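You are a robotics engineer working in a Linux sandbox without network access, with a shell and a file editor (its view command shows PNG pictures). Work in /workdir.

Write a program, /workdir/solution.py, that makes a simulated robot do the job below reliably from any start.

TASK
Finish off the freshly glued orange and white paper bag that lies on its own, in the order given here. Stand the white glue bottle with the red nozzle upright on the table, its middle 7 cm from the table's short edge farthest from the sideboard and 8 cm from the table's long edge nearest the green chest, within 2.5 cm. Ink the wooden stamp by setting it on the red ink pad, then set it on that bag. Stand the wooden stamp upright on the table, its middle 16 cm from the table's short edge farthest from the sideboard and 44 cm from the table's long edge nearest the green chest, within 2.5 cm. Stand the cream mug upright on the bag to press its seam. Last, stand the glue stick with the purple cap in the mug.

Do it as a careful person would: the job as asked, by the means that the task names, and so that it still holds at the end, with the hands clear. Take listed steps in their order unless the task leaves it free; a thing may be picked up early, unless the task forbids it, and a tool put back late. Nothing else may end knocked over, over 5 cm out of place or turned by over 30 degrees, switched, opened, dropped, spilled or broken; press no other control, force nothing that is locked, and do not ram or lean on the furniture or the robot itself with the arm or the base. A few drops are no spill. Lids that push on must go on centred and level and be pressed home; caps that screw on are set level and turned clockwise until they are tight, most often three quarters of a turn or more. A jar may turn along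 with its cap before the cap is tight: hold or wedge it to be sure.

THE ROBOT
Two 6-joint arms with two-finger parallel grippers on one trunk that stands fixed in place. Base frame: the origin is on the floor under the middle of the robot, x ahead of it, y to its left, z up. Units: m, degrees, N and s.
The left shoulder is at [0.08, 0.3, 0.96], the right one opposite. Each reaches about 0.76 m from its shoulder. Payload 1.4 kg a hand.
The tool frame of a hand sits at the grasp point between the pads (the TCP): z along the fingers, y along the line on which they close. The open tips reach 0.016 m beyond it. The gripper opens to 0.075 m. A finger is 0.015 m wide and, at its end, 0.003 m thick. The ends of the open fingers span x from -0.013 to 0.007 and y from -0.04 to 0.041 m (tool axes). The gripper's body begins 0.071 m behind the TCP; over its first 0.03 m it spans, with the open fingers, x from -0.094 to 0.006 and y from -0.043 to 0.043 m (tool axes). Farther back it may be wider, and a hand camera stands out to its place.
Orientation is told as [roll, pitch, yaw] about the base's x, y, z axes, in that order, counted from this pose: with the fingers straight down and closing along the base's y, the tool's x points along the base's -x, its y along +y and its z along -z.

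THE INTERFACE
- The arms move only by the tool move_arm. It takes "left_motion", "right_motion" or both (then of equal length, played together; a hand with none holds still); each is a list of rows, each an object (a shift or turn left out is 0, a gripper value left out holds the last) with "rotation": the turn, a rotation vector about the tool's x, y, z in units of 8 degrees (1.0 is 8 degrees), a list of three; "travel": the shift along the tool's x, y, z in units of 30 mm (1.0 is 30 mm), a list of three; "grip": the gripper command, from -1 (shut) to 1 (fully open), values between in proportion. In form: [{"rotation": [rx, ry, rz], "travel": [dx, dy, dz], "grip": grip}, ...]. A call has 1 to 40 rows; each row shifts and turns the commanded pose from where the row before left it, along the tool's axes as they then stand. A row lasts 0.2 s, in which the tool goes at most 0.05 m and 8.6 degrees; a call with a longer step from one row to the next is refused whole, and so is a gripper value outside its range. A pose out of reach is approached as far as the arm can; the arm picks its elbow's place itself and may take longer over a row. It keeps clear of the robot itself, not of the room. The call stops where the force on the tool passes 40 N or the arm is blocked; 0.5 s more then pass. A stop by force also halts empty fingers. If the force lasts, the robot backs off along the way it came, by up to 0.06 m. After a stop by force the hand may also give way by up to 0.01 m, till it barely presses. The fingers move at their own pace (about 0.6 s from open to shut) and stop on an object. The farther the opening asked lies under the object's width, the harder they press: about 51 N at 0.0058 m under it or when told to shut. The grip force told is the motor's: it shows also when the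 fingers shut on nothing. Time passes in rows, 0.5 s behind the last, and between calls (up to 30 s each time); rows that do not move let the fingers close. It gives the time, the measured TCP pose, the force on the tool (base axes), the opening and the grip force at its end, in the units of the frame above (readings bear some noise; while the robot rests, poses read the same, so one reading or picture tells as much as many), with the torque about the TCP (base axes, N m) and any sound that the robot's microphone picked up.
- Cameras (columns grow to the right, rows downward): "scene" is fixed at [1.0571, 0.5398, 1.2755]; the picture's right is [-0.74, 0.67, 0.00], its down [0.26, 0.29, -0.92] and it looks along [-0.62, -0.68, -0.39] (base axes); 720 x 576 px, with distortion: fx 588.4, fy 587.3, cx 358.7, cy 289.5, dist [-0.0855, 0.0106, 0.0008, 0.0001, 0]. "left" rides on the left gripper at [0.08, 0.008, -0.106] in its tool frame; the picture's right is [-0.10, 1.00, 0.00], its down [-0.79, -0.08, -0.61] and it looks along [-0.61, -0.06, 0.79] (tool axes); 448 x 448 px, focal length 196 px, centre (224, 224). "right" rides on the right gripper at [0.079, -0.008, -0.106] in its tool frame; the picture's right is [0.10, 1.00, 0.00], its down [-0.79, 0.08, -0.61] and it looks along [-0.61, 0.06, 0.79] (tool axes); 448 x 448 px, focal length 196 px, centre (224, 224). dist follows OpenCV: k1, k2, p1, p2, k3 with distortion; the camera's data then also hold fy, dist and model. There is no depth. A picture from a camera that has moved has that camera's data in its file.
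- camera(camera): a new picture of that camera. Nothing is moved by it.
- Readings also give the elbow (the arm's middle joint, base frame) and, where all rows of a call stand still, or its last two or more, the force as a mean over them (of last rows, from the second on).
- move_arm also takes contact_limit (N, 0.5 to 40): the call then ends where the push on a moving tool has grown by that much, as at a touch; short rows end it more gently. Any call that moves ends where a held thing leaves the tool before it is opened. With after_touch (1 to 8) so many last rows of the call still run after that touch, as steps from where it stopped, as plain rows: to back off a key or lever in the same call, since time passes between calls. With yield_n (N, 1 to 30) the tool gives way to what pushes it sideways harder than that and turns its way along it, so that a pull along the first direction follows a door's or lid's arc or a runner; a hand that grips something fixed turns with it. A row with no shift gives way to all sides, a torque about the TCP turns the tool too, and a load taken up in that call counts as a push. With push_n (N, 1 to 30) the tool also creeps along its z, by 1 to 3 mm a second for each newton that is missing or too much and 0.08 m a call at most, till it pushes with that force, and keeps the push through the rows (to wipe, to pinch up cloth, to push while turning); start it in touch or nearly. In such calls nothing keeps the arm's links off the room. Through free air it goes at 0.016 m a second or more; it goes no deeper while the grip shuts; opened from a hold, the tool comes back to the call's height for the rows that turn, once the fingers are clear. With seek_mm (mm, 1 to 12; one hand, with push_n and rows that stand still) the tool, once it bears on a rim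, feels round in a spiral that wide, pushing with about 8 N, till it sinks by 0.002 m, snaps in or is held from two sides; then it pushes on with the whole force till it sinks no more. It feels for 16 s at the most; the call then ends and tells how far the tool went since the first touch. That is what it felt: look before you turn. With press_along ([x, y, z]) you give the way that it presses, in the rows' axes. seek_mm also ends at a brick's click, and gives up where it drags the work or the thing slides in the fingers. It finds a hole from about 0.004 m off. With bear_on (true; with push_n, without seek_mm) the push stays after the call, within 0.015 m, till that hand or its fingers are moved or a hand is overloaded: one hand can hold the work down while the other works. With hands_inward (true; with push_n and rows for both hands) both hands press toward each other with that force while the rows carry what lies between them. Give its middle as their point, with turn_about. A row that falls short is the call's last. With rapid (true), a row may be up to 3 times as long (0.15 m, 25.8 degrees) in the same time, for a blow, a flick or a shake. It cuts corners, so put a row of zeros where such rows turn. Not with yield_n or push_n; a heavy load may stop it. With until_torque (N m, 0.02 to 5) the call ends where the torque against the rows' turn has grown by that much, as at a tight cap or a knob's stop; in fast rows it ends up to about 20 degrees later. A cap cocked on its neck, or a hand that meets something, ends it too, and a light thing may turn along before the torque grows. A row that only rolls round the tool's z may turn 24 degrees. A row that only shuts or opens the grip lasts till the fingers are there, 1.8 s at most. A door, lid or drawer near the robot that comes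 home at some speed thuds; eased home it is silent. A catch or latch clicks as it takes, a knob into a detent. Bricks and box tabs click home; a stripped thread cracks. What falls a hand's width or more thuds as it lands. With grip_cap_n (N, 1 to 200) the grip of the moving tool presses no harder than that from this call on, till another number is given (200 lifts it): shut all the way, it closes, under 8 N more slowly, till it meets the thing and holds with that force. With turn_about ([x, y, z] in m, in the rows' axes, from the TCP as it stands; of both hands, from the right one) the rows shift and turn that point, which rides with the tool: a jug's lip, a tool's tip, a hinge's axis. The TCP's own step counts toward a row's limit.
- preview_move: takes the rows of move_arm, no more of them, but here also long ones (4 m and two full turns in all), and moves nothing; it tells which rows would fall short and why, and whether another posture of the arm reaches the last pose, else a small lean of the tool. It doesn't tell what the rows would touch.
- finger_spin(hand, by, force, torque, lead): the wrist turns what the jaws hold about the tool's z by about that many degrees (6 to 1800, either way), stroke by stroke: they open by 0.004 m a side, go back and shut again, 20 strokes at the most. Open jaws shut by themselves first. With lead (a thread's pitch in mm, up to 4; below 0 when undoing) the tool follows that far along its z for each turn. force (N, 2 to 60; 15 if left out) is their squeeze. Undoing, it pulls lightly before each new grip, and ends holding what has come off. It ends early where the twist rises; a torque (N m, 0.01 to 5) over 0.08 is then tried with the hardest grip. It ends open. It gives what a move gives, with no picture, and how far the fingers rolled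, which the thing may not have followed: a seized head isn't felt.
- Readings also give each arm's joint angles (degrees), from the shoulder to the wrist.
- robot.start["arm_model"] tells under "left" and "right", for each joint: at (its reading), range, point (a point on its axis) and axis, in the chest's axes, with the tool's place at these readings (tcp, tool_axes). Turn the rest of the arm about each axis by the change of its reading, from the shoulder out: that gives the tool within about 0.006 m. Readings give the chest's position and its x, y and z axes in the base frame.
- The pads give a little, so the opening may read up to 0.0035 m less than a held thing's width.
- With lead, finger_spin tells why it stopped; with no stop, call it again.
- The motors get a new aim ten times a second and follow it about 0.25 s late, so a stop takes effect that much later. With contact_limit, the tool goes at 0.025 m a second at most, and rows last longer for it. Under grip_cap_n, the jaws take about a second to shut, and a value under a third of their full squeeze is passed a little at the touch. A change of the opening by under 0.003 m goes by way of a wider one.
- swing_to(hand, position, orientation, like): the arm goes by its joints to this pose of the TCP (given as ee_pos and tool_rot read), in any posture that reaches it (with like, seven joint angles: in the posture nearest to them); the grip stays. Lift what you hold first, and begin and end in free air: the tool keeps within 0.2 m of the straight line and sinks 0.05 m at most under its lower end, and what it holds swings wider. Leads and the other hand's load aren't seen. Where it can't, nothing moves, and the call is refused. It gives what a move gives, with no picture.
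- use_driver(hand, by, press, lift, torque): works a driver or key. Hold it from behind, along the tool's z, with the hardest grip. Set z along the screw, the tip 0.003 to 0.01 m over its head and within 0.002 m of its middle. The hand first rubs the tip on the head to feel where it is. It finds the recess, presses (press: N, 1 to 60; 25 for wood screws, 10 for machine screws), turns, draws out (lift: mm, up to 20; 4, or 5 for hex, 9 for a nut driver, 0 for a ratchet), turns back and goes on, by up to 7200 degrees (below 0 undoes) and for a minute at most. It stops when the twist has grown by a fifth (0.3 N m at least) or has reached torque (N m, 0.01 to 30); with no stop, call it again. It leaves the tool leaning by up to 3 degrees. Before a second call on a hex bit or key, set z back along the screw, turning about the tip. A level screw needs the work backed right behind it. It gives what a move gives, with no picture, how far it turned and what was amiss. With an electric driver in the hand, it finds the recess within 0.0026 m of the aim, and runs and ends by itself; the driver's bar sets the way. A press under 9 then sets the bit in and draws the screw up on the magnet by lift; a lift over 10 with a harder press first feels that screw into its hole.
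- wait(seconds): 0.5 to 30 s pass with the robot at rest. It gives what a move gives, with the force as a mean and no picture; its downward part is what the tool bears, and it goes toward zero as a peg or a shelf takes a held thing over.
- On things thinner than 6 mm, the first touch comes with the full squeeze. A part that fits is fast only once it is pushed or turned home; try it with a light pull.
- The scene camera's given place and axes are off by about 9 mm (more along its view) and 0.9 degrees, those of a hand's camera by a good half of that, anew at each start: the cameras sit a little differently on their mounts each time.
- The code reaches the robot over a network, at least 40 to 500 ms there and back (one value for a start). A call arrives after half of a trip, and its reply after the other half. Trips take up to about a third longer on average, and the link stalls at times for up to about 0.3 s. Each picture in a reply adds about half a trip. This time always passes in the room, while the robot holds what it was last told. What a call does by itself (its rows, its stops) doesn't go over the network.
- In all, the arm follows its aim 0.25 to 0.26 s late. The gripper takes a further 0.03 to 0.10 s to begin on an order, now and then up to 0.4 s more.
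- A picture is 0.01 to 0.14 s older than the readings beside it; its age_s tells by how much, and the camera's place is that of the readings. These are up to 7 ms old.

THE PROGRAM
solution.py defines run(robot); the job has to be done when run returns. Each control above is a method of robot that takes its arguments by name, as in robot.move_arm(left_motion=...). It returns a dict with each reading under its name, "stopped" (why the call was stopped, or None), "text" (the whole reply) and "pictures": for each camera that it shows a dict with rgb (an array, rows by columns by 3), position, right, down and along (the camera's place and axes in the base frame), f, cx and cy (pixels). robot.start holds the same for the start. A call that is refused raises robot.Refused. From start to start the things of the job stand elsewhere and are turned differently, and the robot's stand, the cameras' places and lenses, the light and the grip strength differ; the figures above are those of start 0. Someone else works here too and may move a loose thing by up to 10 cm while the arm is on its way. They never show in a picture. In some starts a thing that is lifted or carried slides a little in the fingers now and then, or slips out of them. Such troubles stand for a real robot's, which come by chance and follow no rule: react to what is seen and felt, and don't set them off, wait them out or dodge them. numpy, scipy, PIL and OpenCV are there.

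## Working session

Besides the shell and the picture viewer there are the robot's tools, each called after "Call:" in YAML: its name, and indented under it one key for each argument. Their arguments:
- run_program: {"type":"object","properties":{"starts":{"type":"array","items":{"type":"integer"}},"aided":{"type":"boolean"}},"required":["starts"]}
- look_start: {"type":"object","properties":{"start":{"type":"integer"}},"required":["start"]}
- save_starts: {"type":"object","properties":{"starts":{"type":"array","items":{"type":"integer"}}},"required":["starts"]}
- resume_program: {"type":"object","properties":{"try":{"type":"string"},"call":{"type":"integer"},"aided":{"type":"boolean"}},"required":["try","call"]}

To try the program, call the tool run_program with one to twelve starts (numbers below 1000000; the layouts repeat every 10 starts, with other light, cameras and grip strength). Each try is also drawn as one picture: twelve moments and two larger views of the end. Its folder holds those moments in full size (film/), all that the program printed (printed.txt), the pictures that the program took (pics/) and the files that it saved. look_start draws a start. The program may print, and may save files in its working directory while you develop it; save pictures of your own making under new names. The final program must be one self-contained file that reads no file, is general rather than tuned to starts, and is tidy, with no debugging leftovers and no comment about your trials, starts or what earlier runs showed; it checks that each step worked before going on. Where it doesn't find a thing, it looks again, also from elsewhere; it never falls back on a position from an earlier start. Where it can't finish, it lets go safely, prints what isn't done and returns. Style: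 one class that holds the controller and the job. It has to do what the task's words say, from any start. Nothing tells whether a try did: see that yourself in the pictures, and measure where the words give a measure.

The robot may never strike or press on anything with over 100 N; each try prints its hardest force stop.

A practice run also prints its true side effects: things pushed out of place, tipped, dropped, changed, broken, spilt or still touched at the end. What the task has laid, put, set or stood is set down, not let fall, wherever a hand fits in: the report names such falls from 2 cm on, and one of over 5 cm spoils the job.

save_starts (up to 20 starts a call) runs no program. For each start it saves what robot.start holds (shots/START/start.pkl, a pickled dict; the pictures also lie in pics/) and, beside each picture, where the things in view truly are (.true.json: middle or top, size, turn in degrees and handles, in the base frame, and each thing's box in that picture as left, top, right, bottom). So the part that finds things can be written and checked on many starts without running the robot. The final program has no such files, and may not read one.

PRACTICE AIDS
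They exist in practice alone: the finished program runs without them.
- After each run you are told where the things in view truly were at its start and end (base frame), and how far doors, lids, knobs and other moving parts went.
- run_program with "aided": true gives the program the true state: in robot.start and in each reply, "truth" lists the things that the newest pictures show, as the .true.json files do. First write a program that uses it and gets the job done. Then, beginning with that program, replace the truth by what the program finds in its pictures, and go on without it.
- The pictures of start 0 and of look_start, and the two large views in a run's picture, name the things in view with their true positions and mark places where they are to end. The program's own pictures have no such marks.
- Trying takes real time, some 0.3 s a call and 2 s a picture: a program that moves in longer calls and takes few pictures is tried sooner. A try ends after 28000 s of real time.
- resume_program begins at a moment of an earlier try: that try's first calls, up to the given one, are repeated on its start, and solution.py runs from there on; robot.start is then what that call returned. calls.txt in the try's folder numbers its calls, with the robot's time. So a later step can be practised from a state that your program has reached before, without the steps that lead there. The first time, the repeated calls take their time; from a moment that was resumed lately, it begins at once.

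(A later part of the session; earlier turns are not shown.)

Call:
run_program:
  starts: [203,204,300,301,302,305,308,309]
  aided: true

```text
start 203: the program ran to its end; ended at 317 s after 196 calls; force stops 0; side effects: none; picture: runs/012_start203/film.png
truly, at the start (base frame, m): glue bottle middle [0.353, -0.288, 0.765], turned -87.0 degrees; rubber stamp middle [0.6, 0.02, 0.789], turned 0.0 degrees; ink pad top [0.603, -0.073, 0.764], turned -90.0 degrees; folded bag blank middle [0.329, -0.097, 0.751], its own corners [[0.298, -0.013, 0.751], [0.295, -0.162, 0.751], [0.28, -0.175, 0.751], [0.284, -0.012, 0.751]], 49% lying open; mug middle [0.594, -0.314, 0.797], turned 85.0 degrees; glue stick middle [0.451, -0.341, 0.798], turned -92.0 degrees; plain sheet middle [0.363, 0.383, 0.808], its own corners [[0.238, 0.361, 0.797], [0.427, 0.272, 0.811], [0.489, 0.405, 0.799], [0.299, 0.494, 0.812]], 100% lying open; glue nozzle middle [0.285, -0.292, 0.765], turned to -0.0 degrees (shut 0.0, open 180.0); glue cap middle [0.304, -0.29, 0.765], turned -87.0 degrees; drink sachet middle [0.441, 0.364, 0.798], turned -91.0 degrees; pressed-flat bag blank middle [0.372, 0.249, 0.754], its own corners [[0.467, 0.231, 0.754], [0.348, 0.342, 0.754], [0.278, 0.267, 0.754], [0.397, 0.156, 0.754]], 100% lying open; printed sheet middle [0.375, 0.203, 0.753], its own corners [[0.276, 0.322, 0.753], [0.248, 0.114, 0.753], [0.474, 0.084, 0.752], [0.502, 0.293, 0.752]], 100% lying open; printed sheet middle [0.376, 0.202, 0.753], its own corners [[0.276, 0.321, 0.753], [0.25, 0.112, 0.753], [0.476, 0.084, 0.753], [0.502, 0.293, 0.753]], 100% lying open; printed sheet middle [0.38, 0.206, 0.752], its own corners [[0.283, 0.327, 0.752], [0.252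, 0.119, 0.752], [0.477, 0.086, 0.752], [0.508, 0.293, 0.751]], 100% lying open; printed sheet middle [0.378, 0.201, 0.752], its own corners [[0.277, 0.319, 0.752], [0.253, 0.11, 0.752], [0.479, 0.084, 0.752], [0.503, 0.293, 0.752]], 100% lying open; printed sheet middle [0.369, 0.194, 0.75], its own corners [[0.264, 0.308, 0.75], [0.247, 0.099, 0.75], [0.474, 0.081, 0.75], [0.491, 0.29, 0.75]], 100% lying open
truly, at the end (base frame, m): glue bottle middle [0.328, -0.293, 0.799], turned 166.0 degrees; rubber stamp middle [0.681, -0.197, 0.789], turned -104.0 degrees; ink pad top [0.603, -0.073, 0.764], turned -90.0 degrees; folded bag blank middle [0.329, -0.097, 0.75], its own corners [[0.298, -0.013, 0.751], [0.295, -0.162, 0.751], [0.28, -0.175, 0.751], [0.284, -0.012, 0.751]], 49% lying open; mug middle [0.323, -0.082, 0.798], turned 123.0 degrees; glue stick middle [0.332, -0.103, 0.806], turned -43.0 degrees; glue nozzle middle [0.328, -0.293, 0.868], turned to 0.0 degrees (shut 0.0, open 180.0); plain sheet middle [0.363, 0.383, 0.808], its own corners [[0.238, 0.361, 0.797], [0.427, 0.272, 0.811], [0.489, 0.405, 0.799], [0.299, 0.494, 0.812]], 100% lying open; glue cap middle [0.328, -0.293, 0.849], turned 166.0 degrees; drink sachet middle [0.441, 0.364, 0.798], turned -91.0 degrees; wooden stick middle [0.512, 0.529, 0.82], turned -22.0 degrees; wooden bowl middle [0.46, 0.452, 0.781], turned -90.0 degrees; fruit bread pack middle [0.531, 0.523, 0.78], turned 45.0 degrees; open bag blank middle [0.369, 0.738, 0.751], its own corners [[0.26, 0.819, 0.759], [0.292, 0.646, 0.759], [0.482, 0.664, 0.75], [0.477, 0.827, 0.75]], 100% lying open; cake pack middle [0.539, 0.403, 0.781], turned -30.0 degrees; pressed-flat bag blank middle [0.372, 0.249, 0.754], its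 own corners [[0.467, 0.231, 0.754], [0.348, 0.342, 0.754], [0.278, 0.267, 0.754], [0.397, 0.156, 0.754]], 100% lying open
truly, parts that move: glue nozzle turns from 0 (shut) to 180 (open) degrees: -0 at the start, -0 to -0 on the way, 0 at the end
calls 197 real 782

start 204: the program ran to its end; ended at 319 s after 197 calls; force stops 0; side effects: none; picture: runs/012_start204/film.png
truly, at the start (base frame, m): glue bottle middle [0.403, -0.288, 0.765], turned -87.0 degrees; rubber stamp middle [0.675, 0.018, 0.789], turned 0.0 degrees; ink pad top [0.653, -0.073, 0.764], turned -90.0 degrees; folded bag blank middle [0.379, -0.097, 0.751], its own corners [[0.348, -0.013, 0.751], [0.345, -0.162, 0.751], [0.33, -0.175, 0.751], [0.334, -0.012, 0.751]], 49% lying open; mug middle [0.753, -0.319, 0.797], turned 19.0 degrees; glue stick middle [0.488, -0.274, 0.798], turned 10.0 degrees; plain sheet middle [0.413, 0.383, 0.808], its own corners [[0.288, 0.361, 0.797], [0.477, 0.272, 0.811], [0.539, 0.405, 0.799], [0.349, 0.494, 0.812]], 100% lying open; glue nozzle middle [0.335, -0.292, 0.765], turned to -0.0 degrees (shut 0.0, open 180.0); glue cap middle [0.354, -0.29, 0.765], turned -87.0 degrees; drink sachet middle [0.491, 0.364, 0.798], turned -91.0 degrees; pressed-flat bag blank middle [0.422, 0.249, 0.754], its own corners [[0.517, 0.231, 0.754], [0.398, 0.342, 0.754], [0.328, 0.267, 0.754], [0.447, 0.156, 0.754]], 100% lying open; drink sachet middle [0.49, 0.362, 0.789], turned -94.0 degrees; printed sheet middle [0.425, 0.203, 0.753], its own corners [[0.326, 0.322, 0.753], [0.298, 0.114, 0.753], [0.524, 0.084, 0.752], [0.552, 0.293, 0.752]], 100% lying open; printed sheet middle [0.426, 0.202, 0.753], its own corners [[0.326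, 0.321, 0.753], [0.3, 0.112, 0.753], [0.526, 0.084, 0.753], [0.552, 0.293, 0.753]], 100% lying open; printed sheet middle [0.43, 0.206, 0.752], its own corners [[0.333, 0.327, 0.752], [0.302, 0.119, 0.752], [0.527, 0.086, 0.752], [0.558, 0.293, 0.751]], 100% lying open; printed sheet middle [0.428, 0.201, 0.752], its own corners [[0.327, 0.319, 0.752], [0.303, 0.11, 0.752], [0.529, 0.084, 0.752], [0.553, 0.293, 0.752]], 100% lying open
truly, at the end (base frame, m): glue bottle middle [0.372, -0.289, 0.799], turned 17.0 degrees; rubber stamp middle [0.727, -0.201, 0.789], turned 77.0 degrees; ink pad top [0.653, -0.073, 0.764], turned -90.0 degrees; folded bag blank middle [0.379, -0.098, 0.75], its own corners [[0.349, -0.013, 0.751], [0.345, -0.162, 0.751], [0.329, -0.176, 0.751], [0.335, -0.013, 0.751]], 49% lying open; mug middle [0.384, -0.077, 0.798], turned 88.0 degrees; glue stick middle [0.384, -0.095, 0.806], turned 7.0 degrees; glue nozzle middle [0.373, -0.289, 0.868], turned to 0.0 degrees (shut 0.0, open 180.0); glue cap middle [0.372, -0.289, 0.849], turned 17.0 degrees; plain sheet middle [0.413, 0.383, 0.808], its own corners [[0.288, 0.361, 0.797], [0.477, 0.272, 0.811], [0.539, 0.405, 0.799], [0.349, 0.494, 0.812]], 100% lying open; cracker pack middle [0.428, 0.455, 0.777], turned -15.0 degrees; wafer pack middle [0.502, 0.47, 0.77], turned -25.0 degrees; drink sachet middle [0.491, 0.364, 0.798], turned -91.0 degrees; drink sachet middle [0.49, 0.362, 0.789], turned -94.0 degrees; wooden bowl middle [0.51, 0.452, 0.781], turned -90.0 degrees; wooden stick middle [0.562, 0.529, 0.82], turned -22.0 degrees; open bag blank middle [0.419, 0.738, 0.751], its own corners [[0.31, 0.819, 0.759], [0.342, 0.646, 0.759], [0.532, 0.664, 0.75], [0.527, 0.827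, 0.75]], 100% lying open
truly, parts that move: glue nozzle turns from 0 (shut) to 180 (open) degrees: -0 at the start, -0 to -0 on the way, 0 at the end
calls 198 real 785

start 300: the program ran to its end; ended at 290 s after 180 calls; force stops 0; side effects: none; picture: runs/012_start300/film.png
truly, at the start (base frame, m): glue bottle middle [0.403, -0.238, 0.765], turned -87.0 degrees; rubber stamp middle [0.71, 0.074, 0.789], turned 0.0 degrees; ink pad top [0.653, -0.023, 0.764], turned -90.0 degrees; folded bag blank middle [0.379, -0.047, 0.751], its own corners [[0.348, 0.037, 0.751], [0.345, -0.112, 0.751], [0.33, -0.125, 0.751], [0.334, 0.038, 0.751]], 49% lying open; mug middle [0.759, -0.274, 0.797], turned 8.0 degrees; glue stick middle [0.531, -0.273, 0.798], turned 109.0 degrees; pressed-flat bag blank middle [0.422, 0.299, 0.754], its own corners [[0.517, 0.281, 0.754], [0.398, 0.393, 0.754], [0.327, 0.317, 0.754], [0.447, 0.206, 0.754]], 100% lying open; glue cap middle [0.354, -0.24, 0.765], turned -87.0 degrees; printed sheet middle [0.425, 0.254, 0.753], its own corners [[0.326, 0.372, 0.753], [0.298, 0.164, 0.753], [0.524, 0.135, 0.752], [0.552, 0.343, 0.752]], 100% lying open; printed sheet middle [0.426, 0.252, 0.753], its own corners [[0.326, 0.371, 0.753], [0.3, 0.162, 0.753], [0.526, 0.134, 0.753], [0.552, 0.343, 0.753]], 100% lying open; printed sheet middle [0.43, 0.256, 0.752], its own corners [[0.333, 0.377, 0.752], [0.302, 0.17, 0.752], [0.527, 0.136, 0.752], [0.558, 0.343, 0.751]], 100% lying open; printed sheet middle [0.428, 0.251, 0.752], its own corners [[0.327, 0.369, 0.752], [0.303, 0.16, 0.752], [0.529, 0.134, 0.752], [0.553, 0.343, 0.752]], 100% lying open; printed sheet middle [0.43, 0.248, 0.751], its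 own corners [[0.332, 0.368, 0.751], [0.302, 0.16, 0.751], [0.528, 0.129, 0.751], [0.558, 0.337, 0.751]], 100% lying open; printed sheet middle [0.419, 0.244, 0.75], its own corners [[0.314, 0.358, 0.75], [0.297, 0.149, 0.75], [0.524, 0.131, 0.75], [0.541, 0.34, 0.75]], 100% lying open; glue nozzle middle [0.335, -0.242, 0.765], turned to -0.0 degrees (shut 0.0, open 180.0); plain sheet middle [0.413, 0.433, 0.808], its own corners [[0.288, 0.411, 0.797], [0.477, 0.322, 0.811], [0.539, 0.455, 0.799], [0.349, 0.544, 0.812]], 100% lying open
truly, at the end (base frame, m): glue bottle middle [0.372, -0.243, 0.799], turned -180.0 degrees; rubber stamp middle [0.728, -0.15, 0.789], turned -59.0 degrees; ink pad top [0.653, -0.022, 0.764], turned -90.0 degrees; folded bag blank middle [0.38, -0.048, 0.75], its own corners [[0.35, 0.037, 0.751], [0.347, -0.112, 0.751], [0.331, -0.126, 0.751], [0.336, 0.037, 0.751]], 50% lying open; mug middle [0.385, -0.022, 0.798], turned 96.0 degrees; glue stick middle [0.387, -0.045, 0.806], turned 162.0 degrees; plain sheet middle [0.413, 0.433, 0.808], its own corners [[0.288, 0.411, 0.797], [0.477, 0.322, 0.811], [0.539, 0.455, 0.799], [0.349, 0.544, 0.812]], 100% lying open; glue nozzle middle [0.372, -0.243, 0.868], turned to 0.0 degrees (shut 0.0, open 180.0); glue cap middle [0.372, -0.243, 0.849], turned -180.0 degrees; drink sachet middle [0.491, 0.414, 0.798], turned -91.0 degrees; wooden bowl middle [0.51, 0.502, 0.781], turned -90.0 degrees; pressed-flat bag blank middle [0.422, 0.299, 0.754], its own corners [[0.517, 0.281, 0.754], [0.398, 0.393, 0.754], [0.327, 0.317, 0.754], [0.447, 0.206, 0.754]], 100% lying open; printed sheet middle [0.425, 0.254, 0.753], its own corners [[0.326, 0.372, 0.753], [0.298, 0.164, 0.753], [0.524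, 0.135, 0.752], [0.552, 0.343, 0.752]], 100% lying open; printed sheet middle [0.426, 0.252, 0.753], its own corners [[0.326, 0.371, 0.753], [0.3, 0.162, 0.753], [0.526, 0.134, 0.753], [0.552, 0.343, 0.753]], 100% lying open; printed sheet middle [0.43, 0.256, 0.752], its own corners [[0.333, 0.377, 0.752], [0.302, 0.17, 0.752], [0.527, 0.136, 0.752], [0.558, 0.343, 0.751]], 100% lying open; printed sheet middle [0.428, 0.251, 0.752], its own corners [[0.327, 0.369, 0.752], [0.303, 0.16, 0.752], [0.529, 0.134, 0.752], [0.553, 0.343, 0.752]], 100% lying open
truly, parts that move: glue nozzle turns from 0 (shut) to 180 (open) degrees: -0 at the start, -0 to -0 on the way, 0 at the end
calls 181 real 735

start 301: the program ran to its end; ended at 380 s after 192 calls; force stops 0; side effects: none; picture: runs/012_start301/film.png
truly, at the start (base frame, m): glue bottle middle [0.488, 0.082, 0.765], turned -42.0 degrees; rubber stamp middle [0.513, 0.534, 0.789], turned 45.0 degrees; ink pad top [0.513, 0.411, 0.764], turned -45.0 degrees; folded bag blank middle [0.337, 0.199, 0.751], its own corners [[0.255, 0.237, 0.751], [0.358, 0.13, 0.751], [0.357, 0.109, 0.751], [0.245, 0.228, 0.751]], 49% lying open; mug middle [0.691, 0.244, 0.797], turned -50.0 degrees; glue stick middle [0.568, 0.128, 0.798], turned -155.0 degrees; top bag of the finished pile middle [0.455, 0.325, 0.771], its own corners [[0.361, 0.326, 0.768], [0.497, 0.236, 0.772], [0.554, 0.321, 0.772], [0.418, 0.411, 0.767]], 100% lying open; second bag of the finished pile middle [0.458, 0.32, 0.77], its own corners [[0.365, 0.32, 0.767], [0.501, 0.231, 0.771], [0.557, 0.317, 0.771], [0.421, 0.406, 0.766]], 100% lying open; pressed-flat waffle bag middle [0.454, 0.293, 0.752], its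 own corners [[0.357, 0.29, 0.752], [0.498, 0.208, 0.752], [0.55, 0.296, 0.752], [0.409, 0.379, 0.752]], 100% lying open; pressed-flat waffle bag middle [0.452, 0.29, 0.751], its own corners [[0.355, 0.285, 0.751], [0.498, 0.206, 0.751], [0.548, 0.296, 0.751], [0.406, 0.375, 0.751]], 100% lying open; pressed-flat waffle bag middle [0.482, 0.288, 0.767], its own corners [[0.386, 0.284, 0.767], [0.527, 0.203, 0.767], [0.578, 0.292, 0.766], [0.437, 0.373, 0.766]], 100% lying open; pressed-flat waffle bag middle [0.48, 0.288, 0.764], its own corners [[0.383, 0.287, 0.764], [0.522, 0.201, 0.764], [0.576, 0.289, 0.764], [0.437, 0.374, 0.764]], 100% lying open; pressed-flat waffle bag middle [0.487, 0.293, 0.769], its own corners [[0.391, 0.286, 0.769], [0.534, 0.209, 0.769], [0.583, 0.299, 0.768], [0.439, 0.377, 0.768]], 100% lying open; pressed-flat waffle bag middle [0.473, 0.282, 0.761], its own corners [[0.377, 0.288, 0.761], [0.509, 0.192, 0.761], [0.57, 0.275, 0.76], [0.438, 0.371, 0.761]], 100% lying open; pressed-flat waffle bag middle [0.486, 0.29, 0.768], its own corners [[0.39, 0.284, 0.768], [0.533, 0.206, 0.768], [0.582, 0.296, 0.767], [0.439, 0.374, 0.767]], 100% lying open; pressed-flat waffle bag middle [0.47, 0.28, 0.759], its own corners [[0.374, 0.291, 0.759], [0.502, 0.189, 0.759], [0.566, 0.27, 0.758], [0.439, 0.371, 0.759]], 100% lying open
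truly, at the end (base frame, m): glue bottle middle [0.465, 0.059, 0.799], turned 14.0 degrees; rubber stamp middle [0.651, 0.375, 0.789], turned -29.0 degrees; ink pad top [0.513, 0.411, 0.764], turned -45.0 degrees; folded bag blank middle [0.331, 0.207, 0.75], its own corners [[0.247, 0.239, 0.751], [0.357, 0.139, 0.751], [0.357, 0.118, 0.751], [0.238, 0.229, 0.751]], 50% lying open; mug middle [0.328, 0.196, 0.798], turned -114.0 degrees; glue stick middle [0.335, 0.214, 0.806], turned -150.0 degrees; pressed-flat bag blank middle [0.27, 0.471, 0.765], its own corners [[0.184, 0.426, 0.769], [0.347, 0.412, 0.765], [0.356, 0.515, 0.759], [0.193, 0.529, 0.764]], 100% lying open; top blank of the fanned pile middle [0.267, 0.443, 0.769], its own corners [[0.179, 0.426, 0.771], [0.325, 0.399, 0.769], [0.336, 0.382, 0.77], [0.176, 0.412, 0.772]], 52% lying open; pressed-flat bag blank middle [0.262, 0.442, 0.768], its own corners [[0.174, 0.402, 0.77], [0.335, 0.38, 0.768], [0.349, 0.481, 0.763], [0.188, 0.504, 0.766]], 100% lying open; pressed-flat bag blank middle [0.287, 0.484, 0.762], its own corners [[0.21, 0.426, 0.767], [0.373, 0.439, 0.76], [0.364, 0.542, 0.755], [0.202, 0.529, 0.761]], 100% lying open; pressed-flat bag blank middle [0.251, 0.442, 0.764], its own corners [[0.171, 0.388, 0.766], [0.334, 0.393, 0.764], [0.331, 0.496, 0.758], [0.168, 0.491, 0.762]], 100% lying open; pressed-flat bag blank middle [0.237, 0.438, 0.763], its own corners [[0.158, 0.383, 0.764], [0.321, 0.39, 0.764], [0.317, 0.492, 0.758], [0.154, 0.486, 0.76]], 100% lying open; pressed-flat bag blank middle [0.222, 0.443, 0.761], its own corners [[0.149, 0.38, 0.763], [0.31, 0.404, 0.762], [0.294, 0.506, 0.757], [0.133, 0.481, 0.758]], 100% lying open; pressed-flat bag blank middle [0.226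, 0.428, 0.761], its own corners [[0.148, 0.37, 0.762], [0.311, 0.382, 0.762], [0.303, 0.485, 0.757], [0.141, 0.473, 0.757]], 100% lying open; pressed-flat bag blank middle [0.226, 0.423, 0.76], its own corners [[0.155, 0.358, 0.761], [0.315, 0.387, 0.761], [0.297, 0.488, 0.756], [0.137, 0.459, 0.757]], 100% lying open; pressed-flat bag blank middle [0.229, 0.421, 0.759], its own corners [[0.16, 0.353, 0.76], [0.32, 0.387, 0.759], [0.298, 0.488, 0.755], [0.139, 0.454, 0.756]], 100% lying open
truly, parts that move: glue nozzle turns from 0 (shut) to 180 (open) degrees: -0 at the start, -0 to -0 on the way, 0 at the end
calls 193 real 825

start 302: the program ran to its end; ended at 377 s after 207 calls; force stops 0; side effects: none; picture: runs/012_start302/film.png
truly, at the start (base frame, m): glue bottle middle [0.353, -0.188, 0.765], turned -87.0 degrees; rubber stamp middle [0.642, 0.116, 0.789], turned 0.0 degrees; ink pad top [0.603, 0.027, 0.764], turned -90.0 degrees; folded bag blank middle [0.329, 0.003, 0.751], its own corners [[0.298, 0.087, 0.751], [0.295, -0.062, 0.751], [0.28, -0.075, 0.751], [0.284, 0.088, 0.751]], 49% lying open; mug middle [0.674, -0.218, 0.797], turned -1.0 degrees; glue stick middle [0.374, -0.124, 0.798], turned -112.0 degrees; pressed-flat bag blank middle [0.42, 0.256, 0.761], its own corners [[0.324, 0.263, 0.763], [0.455, 0.167, 0.762], [0.516, 0.25, 0.757], [0.385, 0.346, 0.758]], 100% lying open; printed sheet middle [0.376, 0.302, 0.753], its own corners [[0.276, 0.421, 0.753], [0.25, 0.212, 0.753], [0.476, 0.184, 0.753], [0.502, 0.393, 0.753]], 100% lying open; printed sheet middle [0.378, 0.301, 0.752], its own corners [[0.277, 0.419, 0.752], [0.253, 0.21, 0.752], [0.479, 0.184, 0.752], [0.503, 0.393, 0.752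]], 100% lying open; printed sheet middle [0.375, 0.304, 0.753], its own corners [[0.276, 0.422, 0.753], [0.248, 0.214, 0.753], [0.474, 0.185, 0.752], [0.502, 0.393, 0.752]], 100% lying open; printed sheet middle [0.38, 0.306, 0.752], its own corners [[0.283, 0.427, 0.752], [0.252, 0.22, 0.752], [0.477, 0.186, 0.752], [0.508, 0.393, 0.751]], 100% lying open; pressed-flat bag blank middle [0.412, 0.243, 0.761], its own corners [[0.317, 0.257, 0.762], [0.44, 0.15, 0.762], [0.507, 0.228, 0.757], [0.384, 0.335, 0.757]], 100% lying open; printed sheet middle [0.369, 0.294, 0.75], its own corners [[0.264, 0.408, 0.75], [0.247, 0.199, 0.75], [0.474, 0.181, 0.75], [0.491, 0.39, 0.75]], 100% lying open; pressed-flat bag blank middle [0.428, 0.242, 0.763], its own corners [[0.333, 0.259, 0.764], [0.452, 0.149, 0.764], [0.522, 0.224, 0.758], [0.403, 0.335, 0.76]], 100% lying open; pressed-flat bag blank middle [0.409, 0.239, 0.76], its own corners [[0.313, 0.243, 0.761], [0.447, 0.151, 0.761], [0.505, 0.235, 0.756], [0.371, 0.328, 0.757]], 100% lying open; pressed-flat bag blank middle [0.446, 0.241, 0.766], its own corners [[0.354, 0.269, 0.768], [0.46, 0.146, 0.766], [0.538, 0.213, 0.76], [0.432, 0.337, 0.763]], 100% lying open
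truly, at the end (base frame, m): glue bottle middle [0.319, -0.186, 0.799], turned 45.0 degrees; rubber stamp middle [0.679, -0.1, 0.789], turned 166.0 degrees; ink pad top [0.603, 0.027, 0.764], turned -90.0 degrees; folded bag blank middle [0.335, 0.002, 0.75], its own corners [[0.308, 0.088, 0.751], [0.299, -0.061, 0.751], [0.283, -0.074, 0.751], [0.294, 0.089, 0.751]], 50% lying open; mug middle [0.345, 0.023, 0.798], turned 78.0 degrees; glue stick middle [0.343, 0.003, 0.806], turned -140.0 degrees; plain sheet middle [0.363, 0.483, 0.808], its own corners [[0.238, 0.461, 0.797], [0.427, 0.372, 0.811], [0.489, 0.505, 0.799], [0.299, 0.594, 0.812]], 100% lying open; cracker pack middle [0.378, 0.555, 0.777], turned -15.0 degrees; drink sachet middle [0.441, 0.464, 0.798], turned -91.0 degrees; drink sachet middle [0.44, 0.462, 0.789], turned -94.0 degrees; drink sachet middle [0.439, 0.464, 0.781], turned -88.0 degrees; drink sachet middle [0.438, 0.462, 0.773], turned -91.0 degrees; drink sachet middle [0.437, 0.464, 0.764], turned -94.0 degrees; wafer pack middle [0.452, 0.57, 0.77], turned -25.0 degrees; wooden bowl middle [0.46, 0.552, 0.781], turned -90.0 degrees; pressed-flat bag blank middle [0.372, 0.349, 0.754], its own corners [[0.467, 0.331, 0.754], [0.348, 0.443, 0.754], [0.277, 0.367, 0.754], [0.397, 0.256, 0.754]], 100% lying open
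truly, parts that move: glue nozzle turns from 0 (shut) to 180 (open) degrees: -0 at the start, -0 to -0 on the way, 0 at the end
calls 208 real 866

start 305: the program ran to its end; ended at 298 s after 198 calls; force stops 0; side effects: none; picture: runs/012_start305/film.png
truly, at the start (base frame, m): glue bottle middle [0.353, -0.188, 0.765], turned -87.0 degrees; rubber stamp middle [0.629, 0.111, 0.789], turned 0.0 degrees; ink pad top [0.603, 0.027, 0.764], turned -90.0 degrees; folded bag blank middle [0.329, 0.003, 0.751], its own corners [[0.298, 0.087, 0.751], [0.295, -0.062, 0.751], [0.28, -0.075, 0.751], [0.284, 0.088, 0.751]], 49% lying open; mug middle [0.639, -0.21, 0.797], turned -78.0 degrees; glue stick middle [0.503, -0.225, 0.798], turned -139.0 degrees; printed sheet middle [0.376, 0.302, 0.753], its own corners [[0.276, 0.421, 0.753], [0.25, 0.212, 0.753], [0.476, 0.184, 0.753], [0.502, 0.393, 0.753]], 100% lying open; printed sheet middle [0.375, 0.304, 0.753], its own corners [[0.276, 0.422, 0.753], [0.248, 0.214, 0.753], [0.474, 0.185, 0.752], [0.502, 0.393, 0.752]], 100% lying open; printed sheet middle [0.378, 0.301, 0.752], its own corners [[0.277, 0.419, 0.752], [0.253, 0.21, 0.752], [0.479, 0.184, 0.752], [0.503, 0.393, 0.752]], 100% lying open; printed sheet middle [0.38, 0.306, 0.752], its own corners [[0.283, 0.427, 0.752], [0.252, 0.22, 0.752], [0.477, 0.186, 0.752], [0.508, 0.393, 0.751]], 100% lying open; pressed-flat bag blank middle [0.42, 0.256, 0.761], its own corners [[0.324, 0.263, 0.763], [0.455, 0.167, 0.762], [0.516, 0.25, 0.757], [0.385, 0.346, 0.758]], 100% lying open; printed sheet middle [0.38, 0.298, 0.751], its own corners [[0.282, 0.418, 0.751], [0.252, 0.21, 0.751], [0.478, 0.179, 0.751], [0.508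, 0.387, 0.751]], 100% lying open; printed sheet middle [0.369, 0.294, 0.75], its own corners [[0.264, 0.408, 0.75], [0.247, 0.199, 0.75], [0.474, 0.181, 0.75], [0.491, 0.39, 0.75]], 100% lying open; pressed-flat bag blank middle [0.412, 0.243, 0.761], its own corners [[0.317, 0.257, 0.762], [0.44, 0.15, 0.762], [0.507, 0.228, 0.757], [0.384, 0.335, 0.757]], 100% lying open; pressed-flat bag blank middle [0.428, 0.242, 0.763], its own corners [[0.333, 0.259, 0.764], [0.452, 0.149, 0.764], [0.522, 0.224, 0.758], [0.403, 0.335, 0.76]], 100% lying open; pressed-flat bag blank middle [0.372, 0.349, 0.754], its own corners [[0.467, 0.331, 0.754], [0.348, 0.443, 0.754], [0.277, 0.367, 0.754], [0.397, 0.256, 0.754]], 100% lying open
truly, at the end (base frame, m): glue bottle middle [0.323, -0.191, 0.799], turned -180.0 degrees; rubber stamp middle [0.678, -0.093, 0.789], turned -165.0 degrees; ink pad top [0.603, 0.028, 0.764], turned -90.0 degrees; folded bag blank middle [0.328, 0.002, 0.75], its own corners [[0.298, 0.087, 0.751], [0.295, -0.062, 0.751], [0.279, -0.076, 0.751], [0.284, 0.087, 0.751]], 49% lying open; mug middle [0.338, -0.014, 0.798], turned -57.0 degrees; glue stick middle [0.326, -0.002, 0.806], turned -97.0 degrees; plain sheet middle [0.363, 0.483, 0.808], its own corners [[0.238, 0.461, 0.797], [0.427, 0.372, 0.811], [0.489, 0.505, 0.799], [0.299, 0.594, 0.812]], 100% lying open; cracker pack middle [0.378, 0.555, 0.777], turned -15.0 degrees; drink sachet middle [0.441, 0.464, 0.798], turned -91.0 degrees; drink sachet middle [0.44, 0.462, 0.789], turned -94.0 degrees; drink sachet middle [0.439, 0.464, 0.781], turned -88.0 degrees; drink sachet middle [0.438, 0.462, 0.773], turned -91.0 degrees; wafer pack middle [0.452, 0.57, 0.77], turned -25.0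 degrees; wooden bowl middle [0.46, 0.552, 0.781], turned -90.0 degrees; pressed-flat bag blank middle [0.372, 0.349, 0.754], its own corners [[0.467, 0.331, 0.754], [0.348, 0.443, 0.754], [0.277, 0.367, 0.754], [0.397, 0.256, 0.754]], 100% lying open; glue nozzle middle [0.322, -0.191, 0.868], turned to 0.0 degrees (shut 0.0, open 180.0)
truly, parts that move: glue nozzle turns from 0 (shut) to 180 (open) degrees: -0 at the start, -0 to -0 on the way, 0 at the end
calls 199 real 706

start 308: the program ran to its end; ended at 373 s after 221 calls; force stops 0; side effects: none; picture: runs/012_start308/film.png
truly, at the start (base frame, m): glue bottle middle [0.303, -0.238, 0.765], turned -87.0 degrees; rubber stamp middle [0.547, 0.072, 0.789], turned 0.0 degrees; ink pad top [0.553, -0.023, 0.764], turned -90.0 degrees; folded bag blank middle [0.279, -0.047, 0.751], its own corners [[0.248, 0.037, 0.751], [0.245, -0.112, 0.751], [0.23, -0.125, 0.751], [0.234, 0.038, 0.751]], 49% lying open; mug middle [0.614, -0.266, 0.797], turned -94.0 degrees; glue stick middle [0.396, -0.237, 0.798], turned -138.0 degrees; plain sheet middle [0.313, 0.433, 0.808], its own corners [[0.188, 0.411, 0.797], [0.377, 0.322, 0.811], [0.439, 0.455, 0.799], [0.249, 0.544, 0.812]], 100% lying open; glue cap middle [0.254, -0.24, 0.765], turned -87.0 degrees; glue nozzle middle [0.235, -0.242, 0.765], turned to -0.0 degrees (shut 0.0, open 180.0); drink sachet middle [0.391, 0.414, 0.798], turned -91.0 degrees; pressed-flat bag blank middle [0.322, 0.299, 0.754], its own corners [[0.417, 0.281, 0.754], [0.298, 0.392, 0.754], [0.228, 0.317, 0.754], [0.347, 0.206, 0.754]], 100% lying open; printed sheet middle [0.326, 0.252, 0.753], its own corners [[0.226, 0.371, 0.753],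 [0.2, 0.162, 0.753], [0.426, 0.134, 0.753], [0.452, 0.343, 0.753]], 100% lying open; printed sheet middle [0.325, 0.253, 0.753], its own corners [[0.226, 0.372, 0.753], [0.198, 0.164, 0.753], [0.424, 0.134, 0.752], [0.452, 0.343, 0.752]], 100% lying open; printed sheet middle [0.33, 0.256, 0.752], its own corners [[0.233, 0.377, 0.752], [0.202, 0.169, 0.752], [0.427, 0.136, 0.752], [0.458, 0.343, 0.751]], 100% lying open; printed sheet middle [0.328, 0.251, 0.752], its own corners [[0.227, 0.369, 0.752], [0.203, 0.16, 0.752], [0.429, 0.134, 0.752], [0.453, 0.343, 0.752]], 100% lying open; printed sheet middle [0.319, 0.244, 0.75], its own corners [[0.214, 0.358, 0.75], [0.197, 0.149, 0.75], [0.424, 0.131, 0.75], [0.441, 0.34, 0.75]], 100% lying open
truly, at the end (base frame, m): glue bottle middle [0.27, -0.244, 0.799], turned -171.0 degrees; rubber stamp middle [0.626, -0.153, 0.789], turned -165.0 degrees; ink pad top [0.553, -0.023, 0.764], turned -90.0 degrees; folded bag blank middle [0.279, -0.047, 0.75], its own corners [[0.249, 0.037, 0.751], [0.245, -0.112, 0.751], [0.23, -0.125, 0.751], [0.235, 0.038, 0.751]], 49% lying open; mug middle [0.293, -0.063, 0.798], turned -58.0 degrees; glue stick middle [0.28, -0.047, 0.806], turned -108.0 degrees; plain sheet middle [0.313, 0.433, 0.808], its own corners [[0.188, 0.411, 0.797], [0.377, 0.322, 0.811], [0.439, 0.455, 0.799], [0.249, 0.544, 0.812]], 100% lying open; drink sachet middle [0.391, 0.414, 0.798], turned -91.0 degrees; wafer pack middle [0.402, 0.52, 0.77], turned -25.0 degrees; wooden bowl middle [0.41, 0.502, 0.781], turned -90.0 degrees; wooden stick middle [0.462, 0.579, 0.82], turned -22.0 degrees; glue nozzle middle [0.27, -0.244, 0.868], turned to 0.0 degrees (shut 0.0, open 180.0); glue cap middle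 [0.27, -0.244, 0.849], turned -171.0 degrees; cake pack middle [0.489, 0.453, 0.781], turned -30.0 degrees; fruit bread pack middle [0.481, 0.573, 0.78], turned 45.0 degrees; pressed-flat bag blank middle [0.322, 0.299, 0.754], its own corners [[0.417, 0.281, 0.754], [0.298, 0.392, 0.754], [0.228, 0.317, 0.754], [0.347, 0.206, 0.754]], 100% lying open
truly, parts that move: glue nozzle turns from 0 (shut) to 180 (open) degrees: -0 at the start, -0 to -0 on the way, 0 at the end
calls 222 real 1000

start 309: the program ran to its end; ended at 402 s after 202 calls; force stops 0; side effects: none; picture: runs/012_start309/film.png
truly, at the start (base frame, m): glue bottle middle [0.353, -0.238, 0.765], turned -87.0 degrees; rubber stamp middle [0.706, 0.068, 0.789], turned 0.0 degrees; ink pad top [0.603, -0.023, 0.764], turned -90.0 degrees; folded bag blank middle [0.329, -0.047, 0.751], its own corners [[0.298, 0.037, 0.751], [0.295, -0.112, 0.751], [0.28, -0.125, 0.751], [0.284, 0.038, 0.751]], 49% lying open; mug middle [0.661, -0.263, 0.797], turned -80.0 degrees; glue stick middle [0.581, -0.257, 0.798], turned -176.0 degrees; plain sheet middle [0.363, 0.433, 0.808], its own corners [[0.238, 0.411, 0.797], [0.427, 0.322, 0.811], [0.489, 0.455, 0.799], [0.299, 0.544, 0.812]], 100% lying open; pressed-flat bag blank middle [0.372, 0.299, 0.754], its own corners [[0.467, 0.281, 0.754], [0.348, 0.392, 0.754], [0.278, 0.317, 0.754], [0.397, 0.206, 0.754]], 100% lying open; glue nozzle middle [0.285, -0.242, 0.765], turned to -0.0 degrees (shut 0.0, open 180.0); printed sheet middle [0.376, 0.252, 0.753], its own corners [[0.276, 0.371, 0.753], [0.25, 0.162, 0.753], [0.476, 0.134, 0.753], [0.502, 0.343, 0.753]], 100% lying open; printed sheet middle [0.375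, 0.253, 0.753], its own corners [[0.276, 0.372, 0.753], [0.248, 0.164, 0.753], [0.474, 0.134, 0.752], [0.502, 0.343, 0.752]], 100% lying open; drink sachet middle [0.441, 0.414, 0.798], turned -91.0 degrees; printed sheet middle [0.378, 0.251, 0.752], its own corners [[0.277, 0.369, 0.752], [0.253, 0.16, 0.752], [0.479, 0.134, 0.752], [0.503, 0.343, 0.752]], 100% lying open; printed sheet middle [0.38, 0.256, 0.752], its own corners [[0.283, 0.377, 0.752], [0.252, 0.169, 0.752], [0.477, 0.136, 0.752], [0.508, 0.343, 0.751]], 100% lying open; glue cap middle [0.304, -0.24, 0.765], turned -87.0 degrees; printed sheet middle [0.369, 0.244, 0.75], its own corners [[0.264, 0.358, 0.75], [0.247, 0.149, 0.75], [0.474, 0.131, 0.75], [0.491, 0.34, 0.75]], 100% lying open
truly, at the end (base frame, m): glue bottle middle [0.32, -0.242, 0.799], turned -180.0 degrees; rubber stamp middle [0.678, -0.155, 0.789], turned 0.0 degrees; ink pad top [0.603, -0.023, 0.764], turned -90.0 degrees; folded bag blank middle [0.329, -0.047, 0.75], its own corners [[0.298, 0.038, 0.751], [0.296, -0.111, 0.751], [0.281, -0.125, 0.751], [0.284, 0.038, 0.751]], 49% lying open; mug middle [0.353, -0.052, 0.798], turned -37.0 degrees; glue stick middle [0.34, -0.041, 0.806], turned -154.0 degrees; plain sheet middle [0.363, 0.433, 0.808], its own corners [[0.238, 0.411, 0.797], [0.427, 0.322, 0.811], [0.489, 0.455, 0.799], [0.299, 0.544, 0.812]], 100% lying open; cracker pack middle [0.378, 0.505, 0.777], turned -15.0 degrees; drink sachet middle [0.441, 0.414, 0.798], turned -91.0 degrees; drink sachet middle [0.44, 0.412, 0.789], turned -94.0 degrees; drink sachet middle [0.439, 0.414, 0.781], turned -88.0 degrees; glue nozzle middle [0.32, -0.242, 0.868], turned to 0.0 degrees (shut 0.0, open 180.0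); wafer pack middle [0.452, 0.52, 0.77], turned -25.0 degrees; drink sachet middle [0.438, 0.412, 0.773], turned -91.0 degrees; wooden bowl middle [0.46, 0.502, 0.781], turned -90.0 degrees; glue cap middle [0.32, -0.242, 0.849], turned -180.0 degrees
truly, parts that move: glue nozzle turns from 0 (shut) to 180 (open) degrees: -0 at the start, -0 to -0 on the way, 0 at the end
calls 203 real 908
```

```bash
cd /workdir; export OMP_NUM_THREADS=1 OPENBLAS_NUM_THREADS=1; timeout 500 python dev/rep.py all 012
```

```text
##### 012_start203
  ok [ 8 -3]t0 [3 1]t0 [8 9]t0 [1 3]t0 [4 0]t0 [-1 -5]t0
195 find glue stick looks6 | err[ 8 -4 4] tilt 0/0 foot0.757
   calls 197 real 782
##### 012_start204
24   search mug 0.92 was [.92] d
24 find mug looks4 | err[ -3 -14  2] tilt 1/0 foot0.75
24   search ink pad 0.98 was [.98] d
24 find ink pad looks0 | err[ 2 -13  0] tilt 0/None foot0
24   search bag 0.99 was [.99] d
24 find bag looks0 | err[ 5 -5 1] tilt 0/None foot0
  ok [2 1]t0 [2 5]t0 [12 6]t0 [-3 -1]t0 [4 2]t0 [1 1]t0
196 find glue stick looks6 | err[-2 -9 5] tilt 0/0 foot0.757
   calls 198 real 785
##### 012_start300
  ok [ 2 -3]t0 [-2 0]t0 [6 8]t0 [-2 0]t0 [7 7]t0
153 TRUE MOVE jar lid [-15 -1  0] tilt 0
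153 TRUE MOVE balm jar [-15 -1  0] tilt 0
  ok [ 0 -4]t0
   calls 181 real 735
##### 012_start301
  ok [-1 2]t0 [ 2 -2]t0
95 TRUE MOVE folded bag blank [-6 6 -1] tilt None
  ok [13 -4]t0 [-6 0]t0 [2 8]t0 [-1 1]t0
191 find glue stick looks6 | err[ 7 -6 5] tilt 0/0 foot0.757
   calls 193 real 825
##### 012_start302
  ok [-1 4]t0 [ 3 -3]t0 [0 0]t0 [-1 0]t0
129 TRUE MOVE mug [94 12 0] tilt 0
130 MISSING mug [.1]
130 pick_up FALSE
133   search mug 0.89 was [.89] d[95 11 0]
133 find mug looks3 | err[-9 -6 3] tilt 1/0 foot0.75
133 == stand the mug on the bag False off[ 415 -209]t0
  ok [6 2]t0 [ 2 -1]t0
206 find glue stick looks7 | err[-11 -5  5] tilt 0/0 foot0.757
   calls 208 real 866
##### 012_start305
  ok [ 3 -1]t0 [-1 3]t0 [9 3]t0 [-2 7]t0 [0 0]t0 [-2 -4]t0
197 find glue stick looks3 | err[ 8 -6 15] tilt 1/0 foot0.757
   calls 199 real 706
##### 012_start308
20 PLAN glue bottle right c7.4 lean4>5 ASIDE t8
45 TRUE MOVE top bag of the finished pile [ 7 -9 0] tilt None
46 == glue bottle at its place False off[127 301]t90
  ok [ 0 -4]t0
75 TRUE MOVE second bag of the finished pile [ 8 -7 0] tilt None
  ok [3 0]t0 [10 8]t0 [-4 -3]t0
171 line_up FALSE
  ok [4 0]t0 [-3 0]t0
220 find glue stick looks6 | err[-6 1 5] tilt 0/0 foot0.757
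   calls 222 real 1000
##### 012_start309
  ok [ 0 -2]t0 [ 1 -5]t0 [11 8]t0 [-2 -5]t0
129 TRUE MOVE mug [18 25 0] tilt 0
130 MISSING mug [.33]
130 pick_up FALSE
133   search mug 0.87 was [.87] d[18 24 0]
133 find mug looks3 | err[-4 1 3] tilt 0/0 foot0.75
133 == stand the mug on the bag False off[ 347 -172]t0
  ok [9 6]t0 [2 0]t0
201 find glue stick looks6 | err[-1 -1 -6] tilt 0/0 foot0.757
   calls 203 real 908
```

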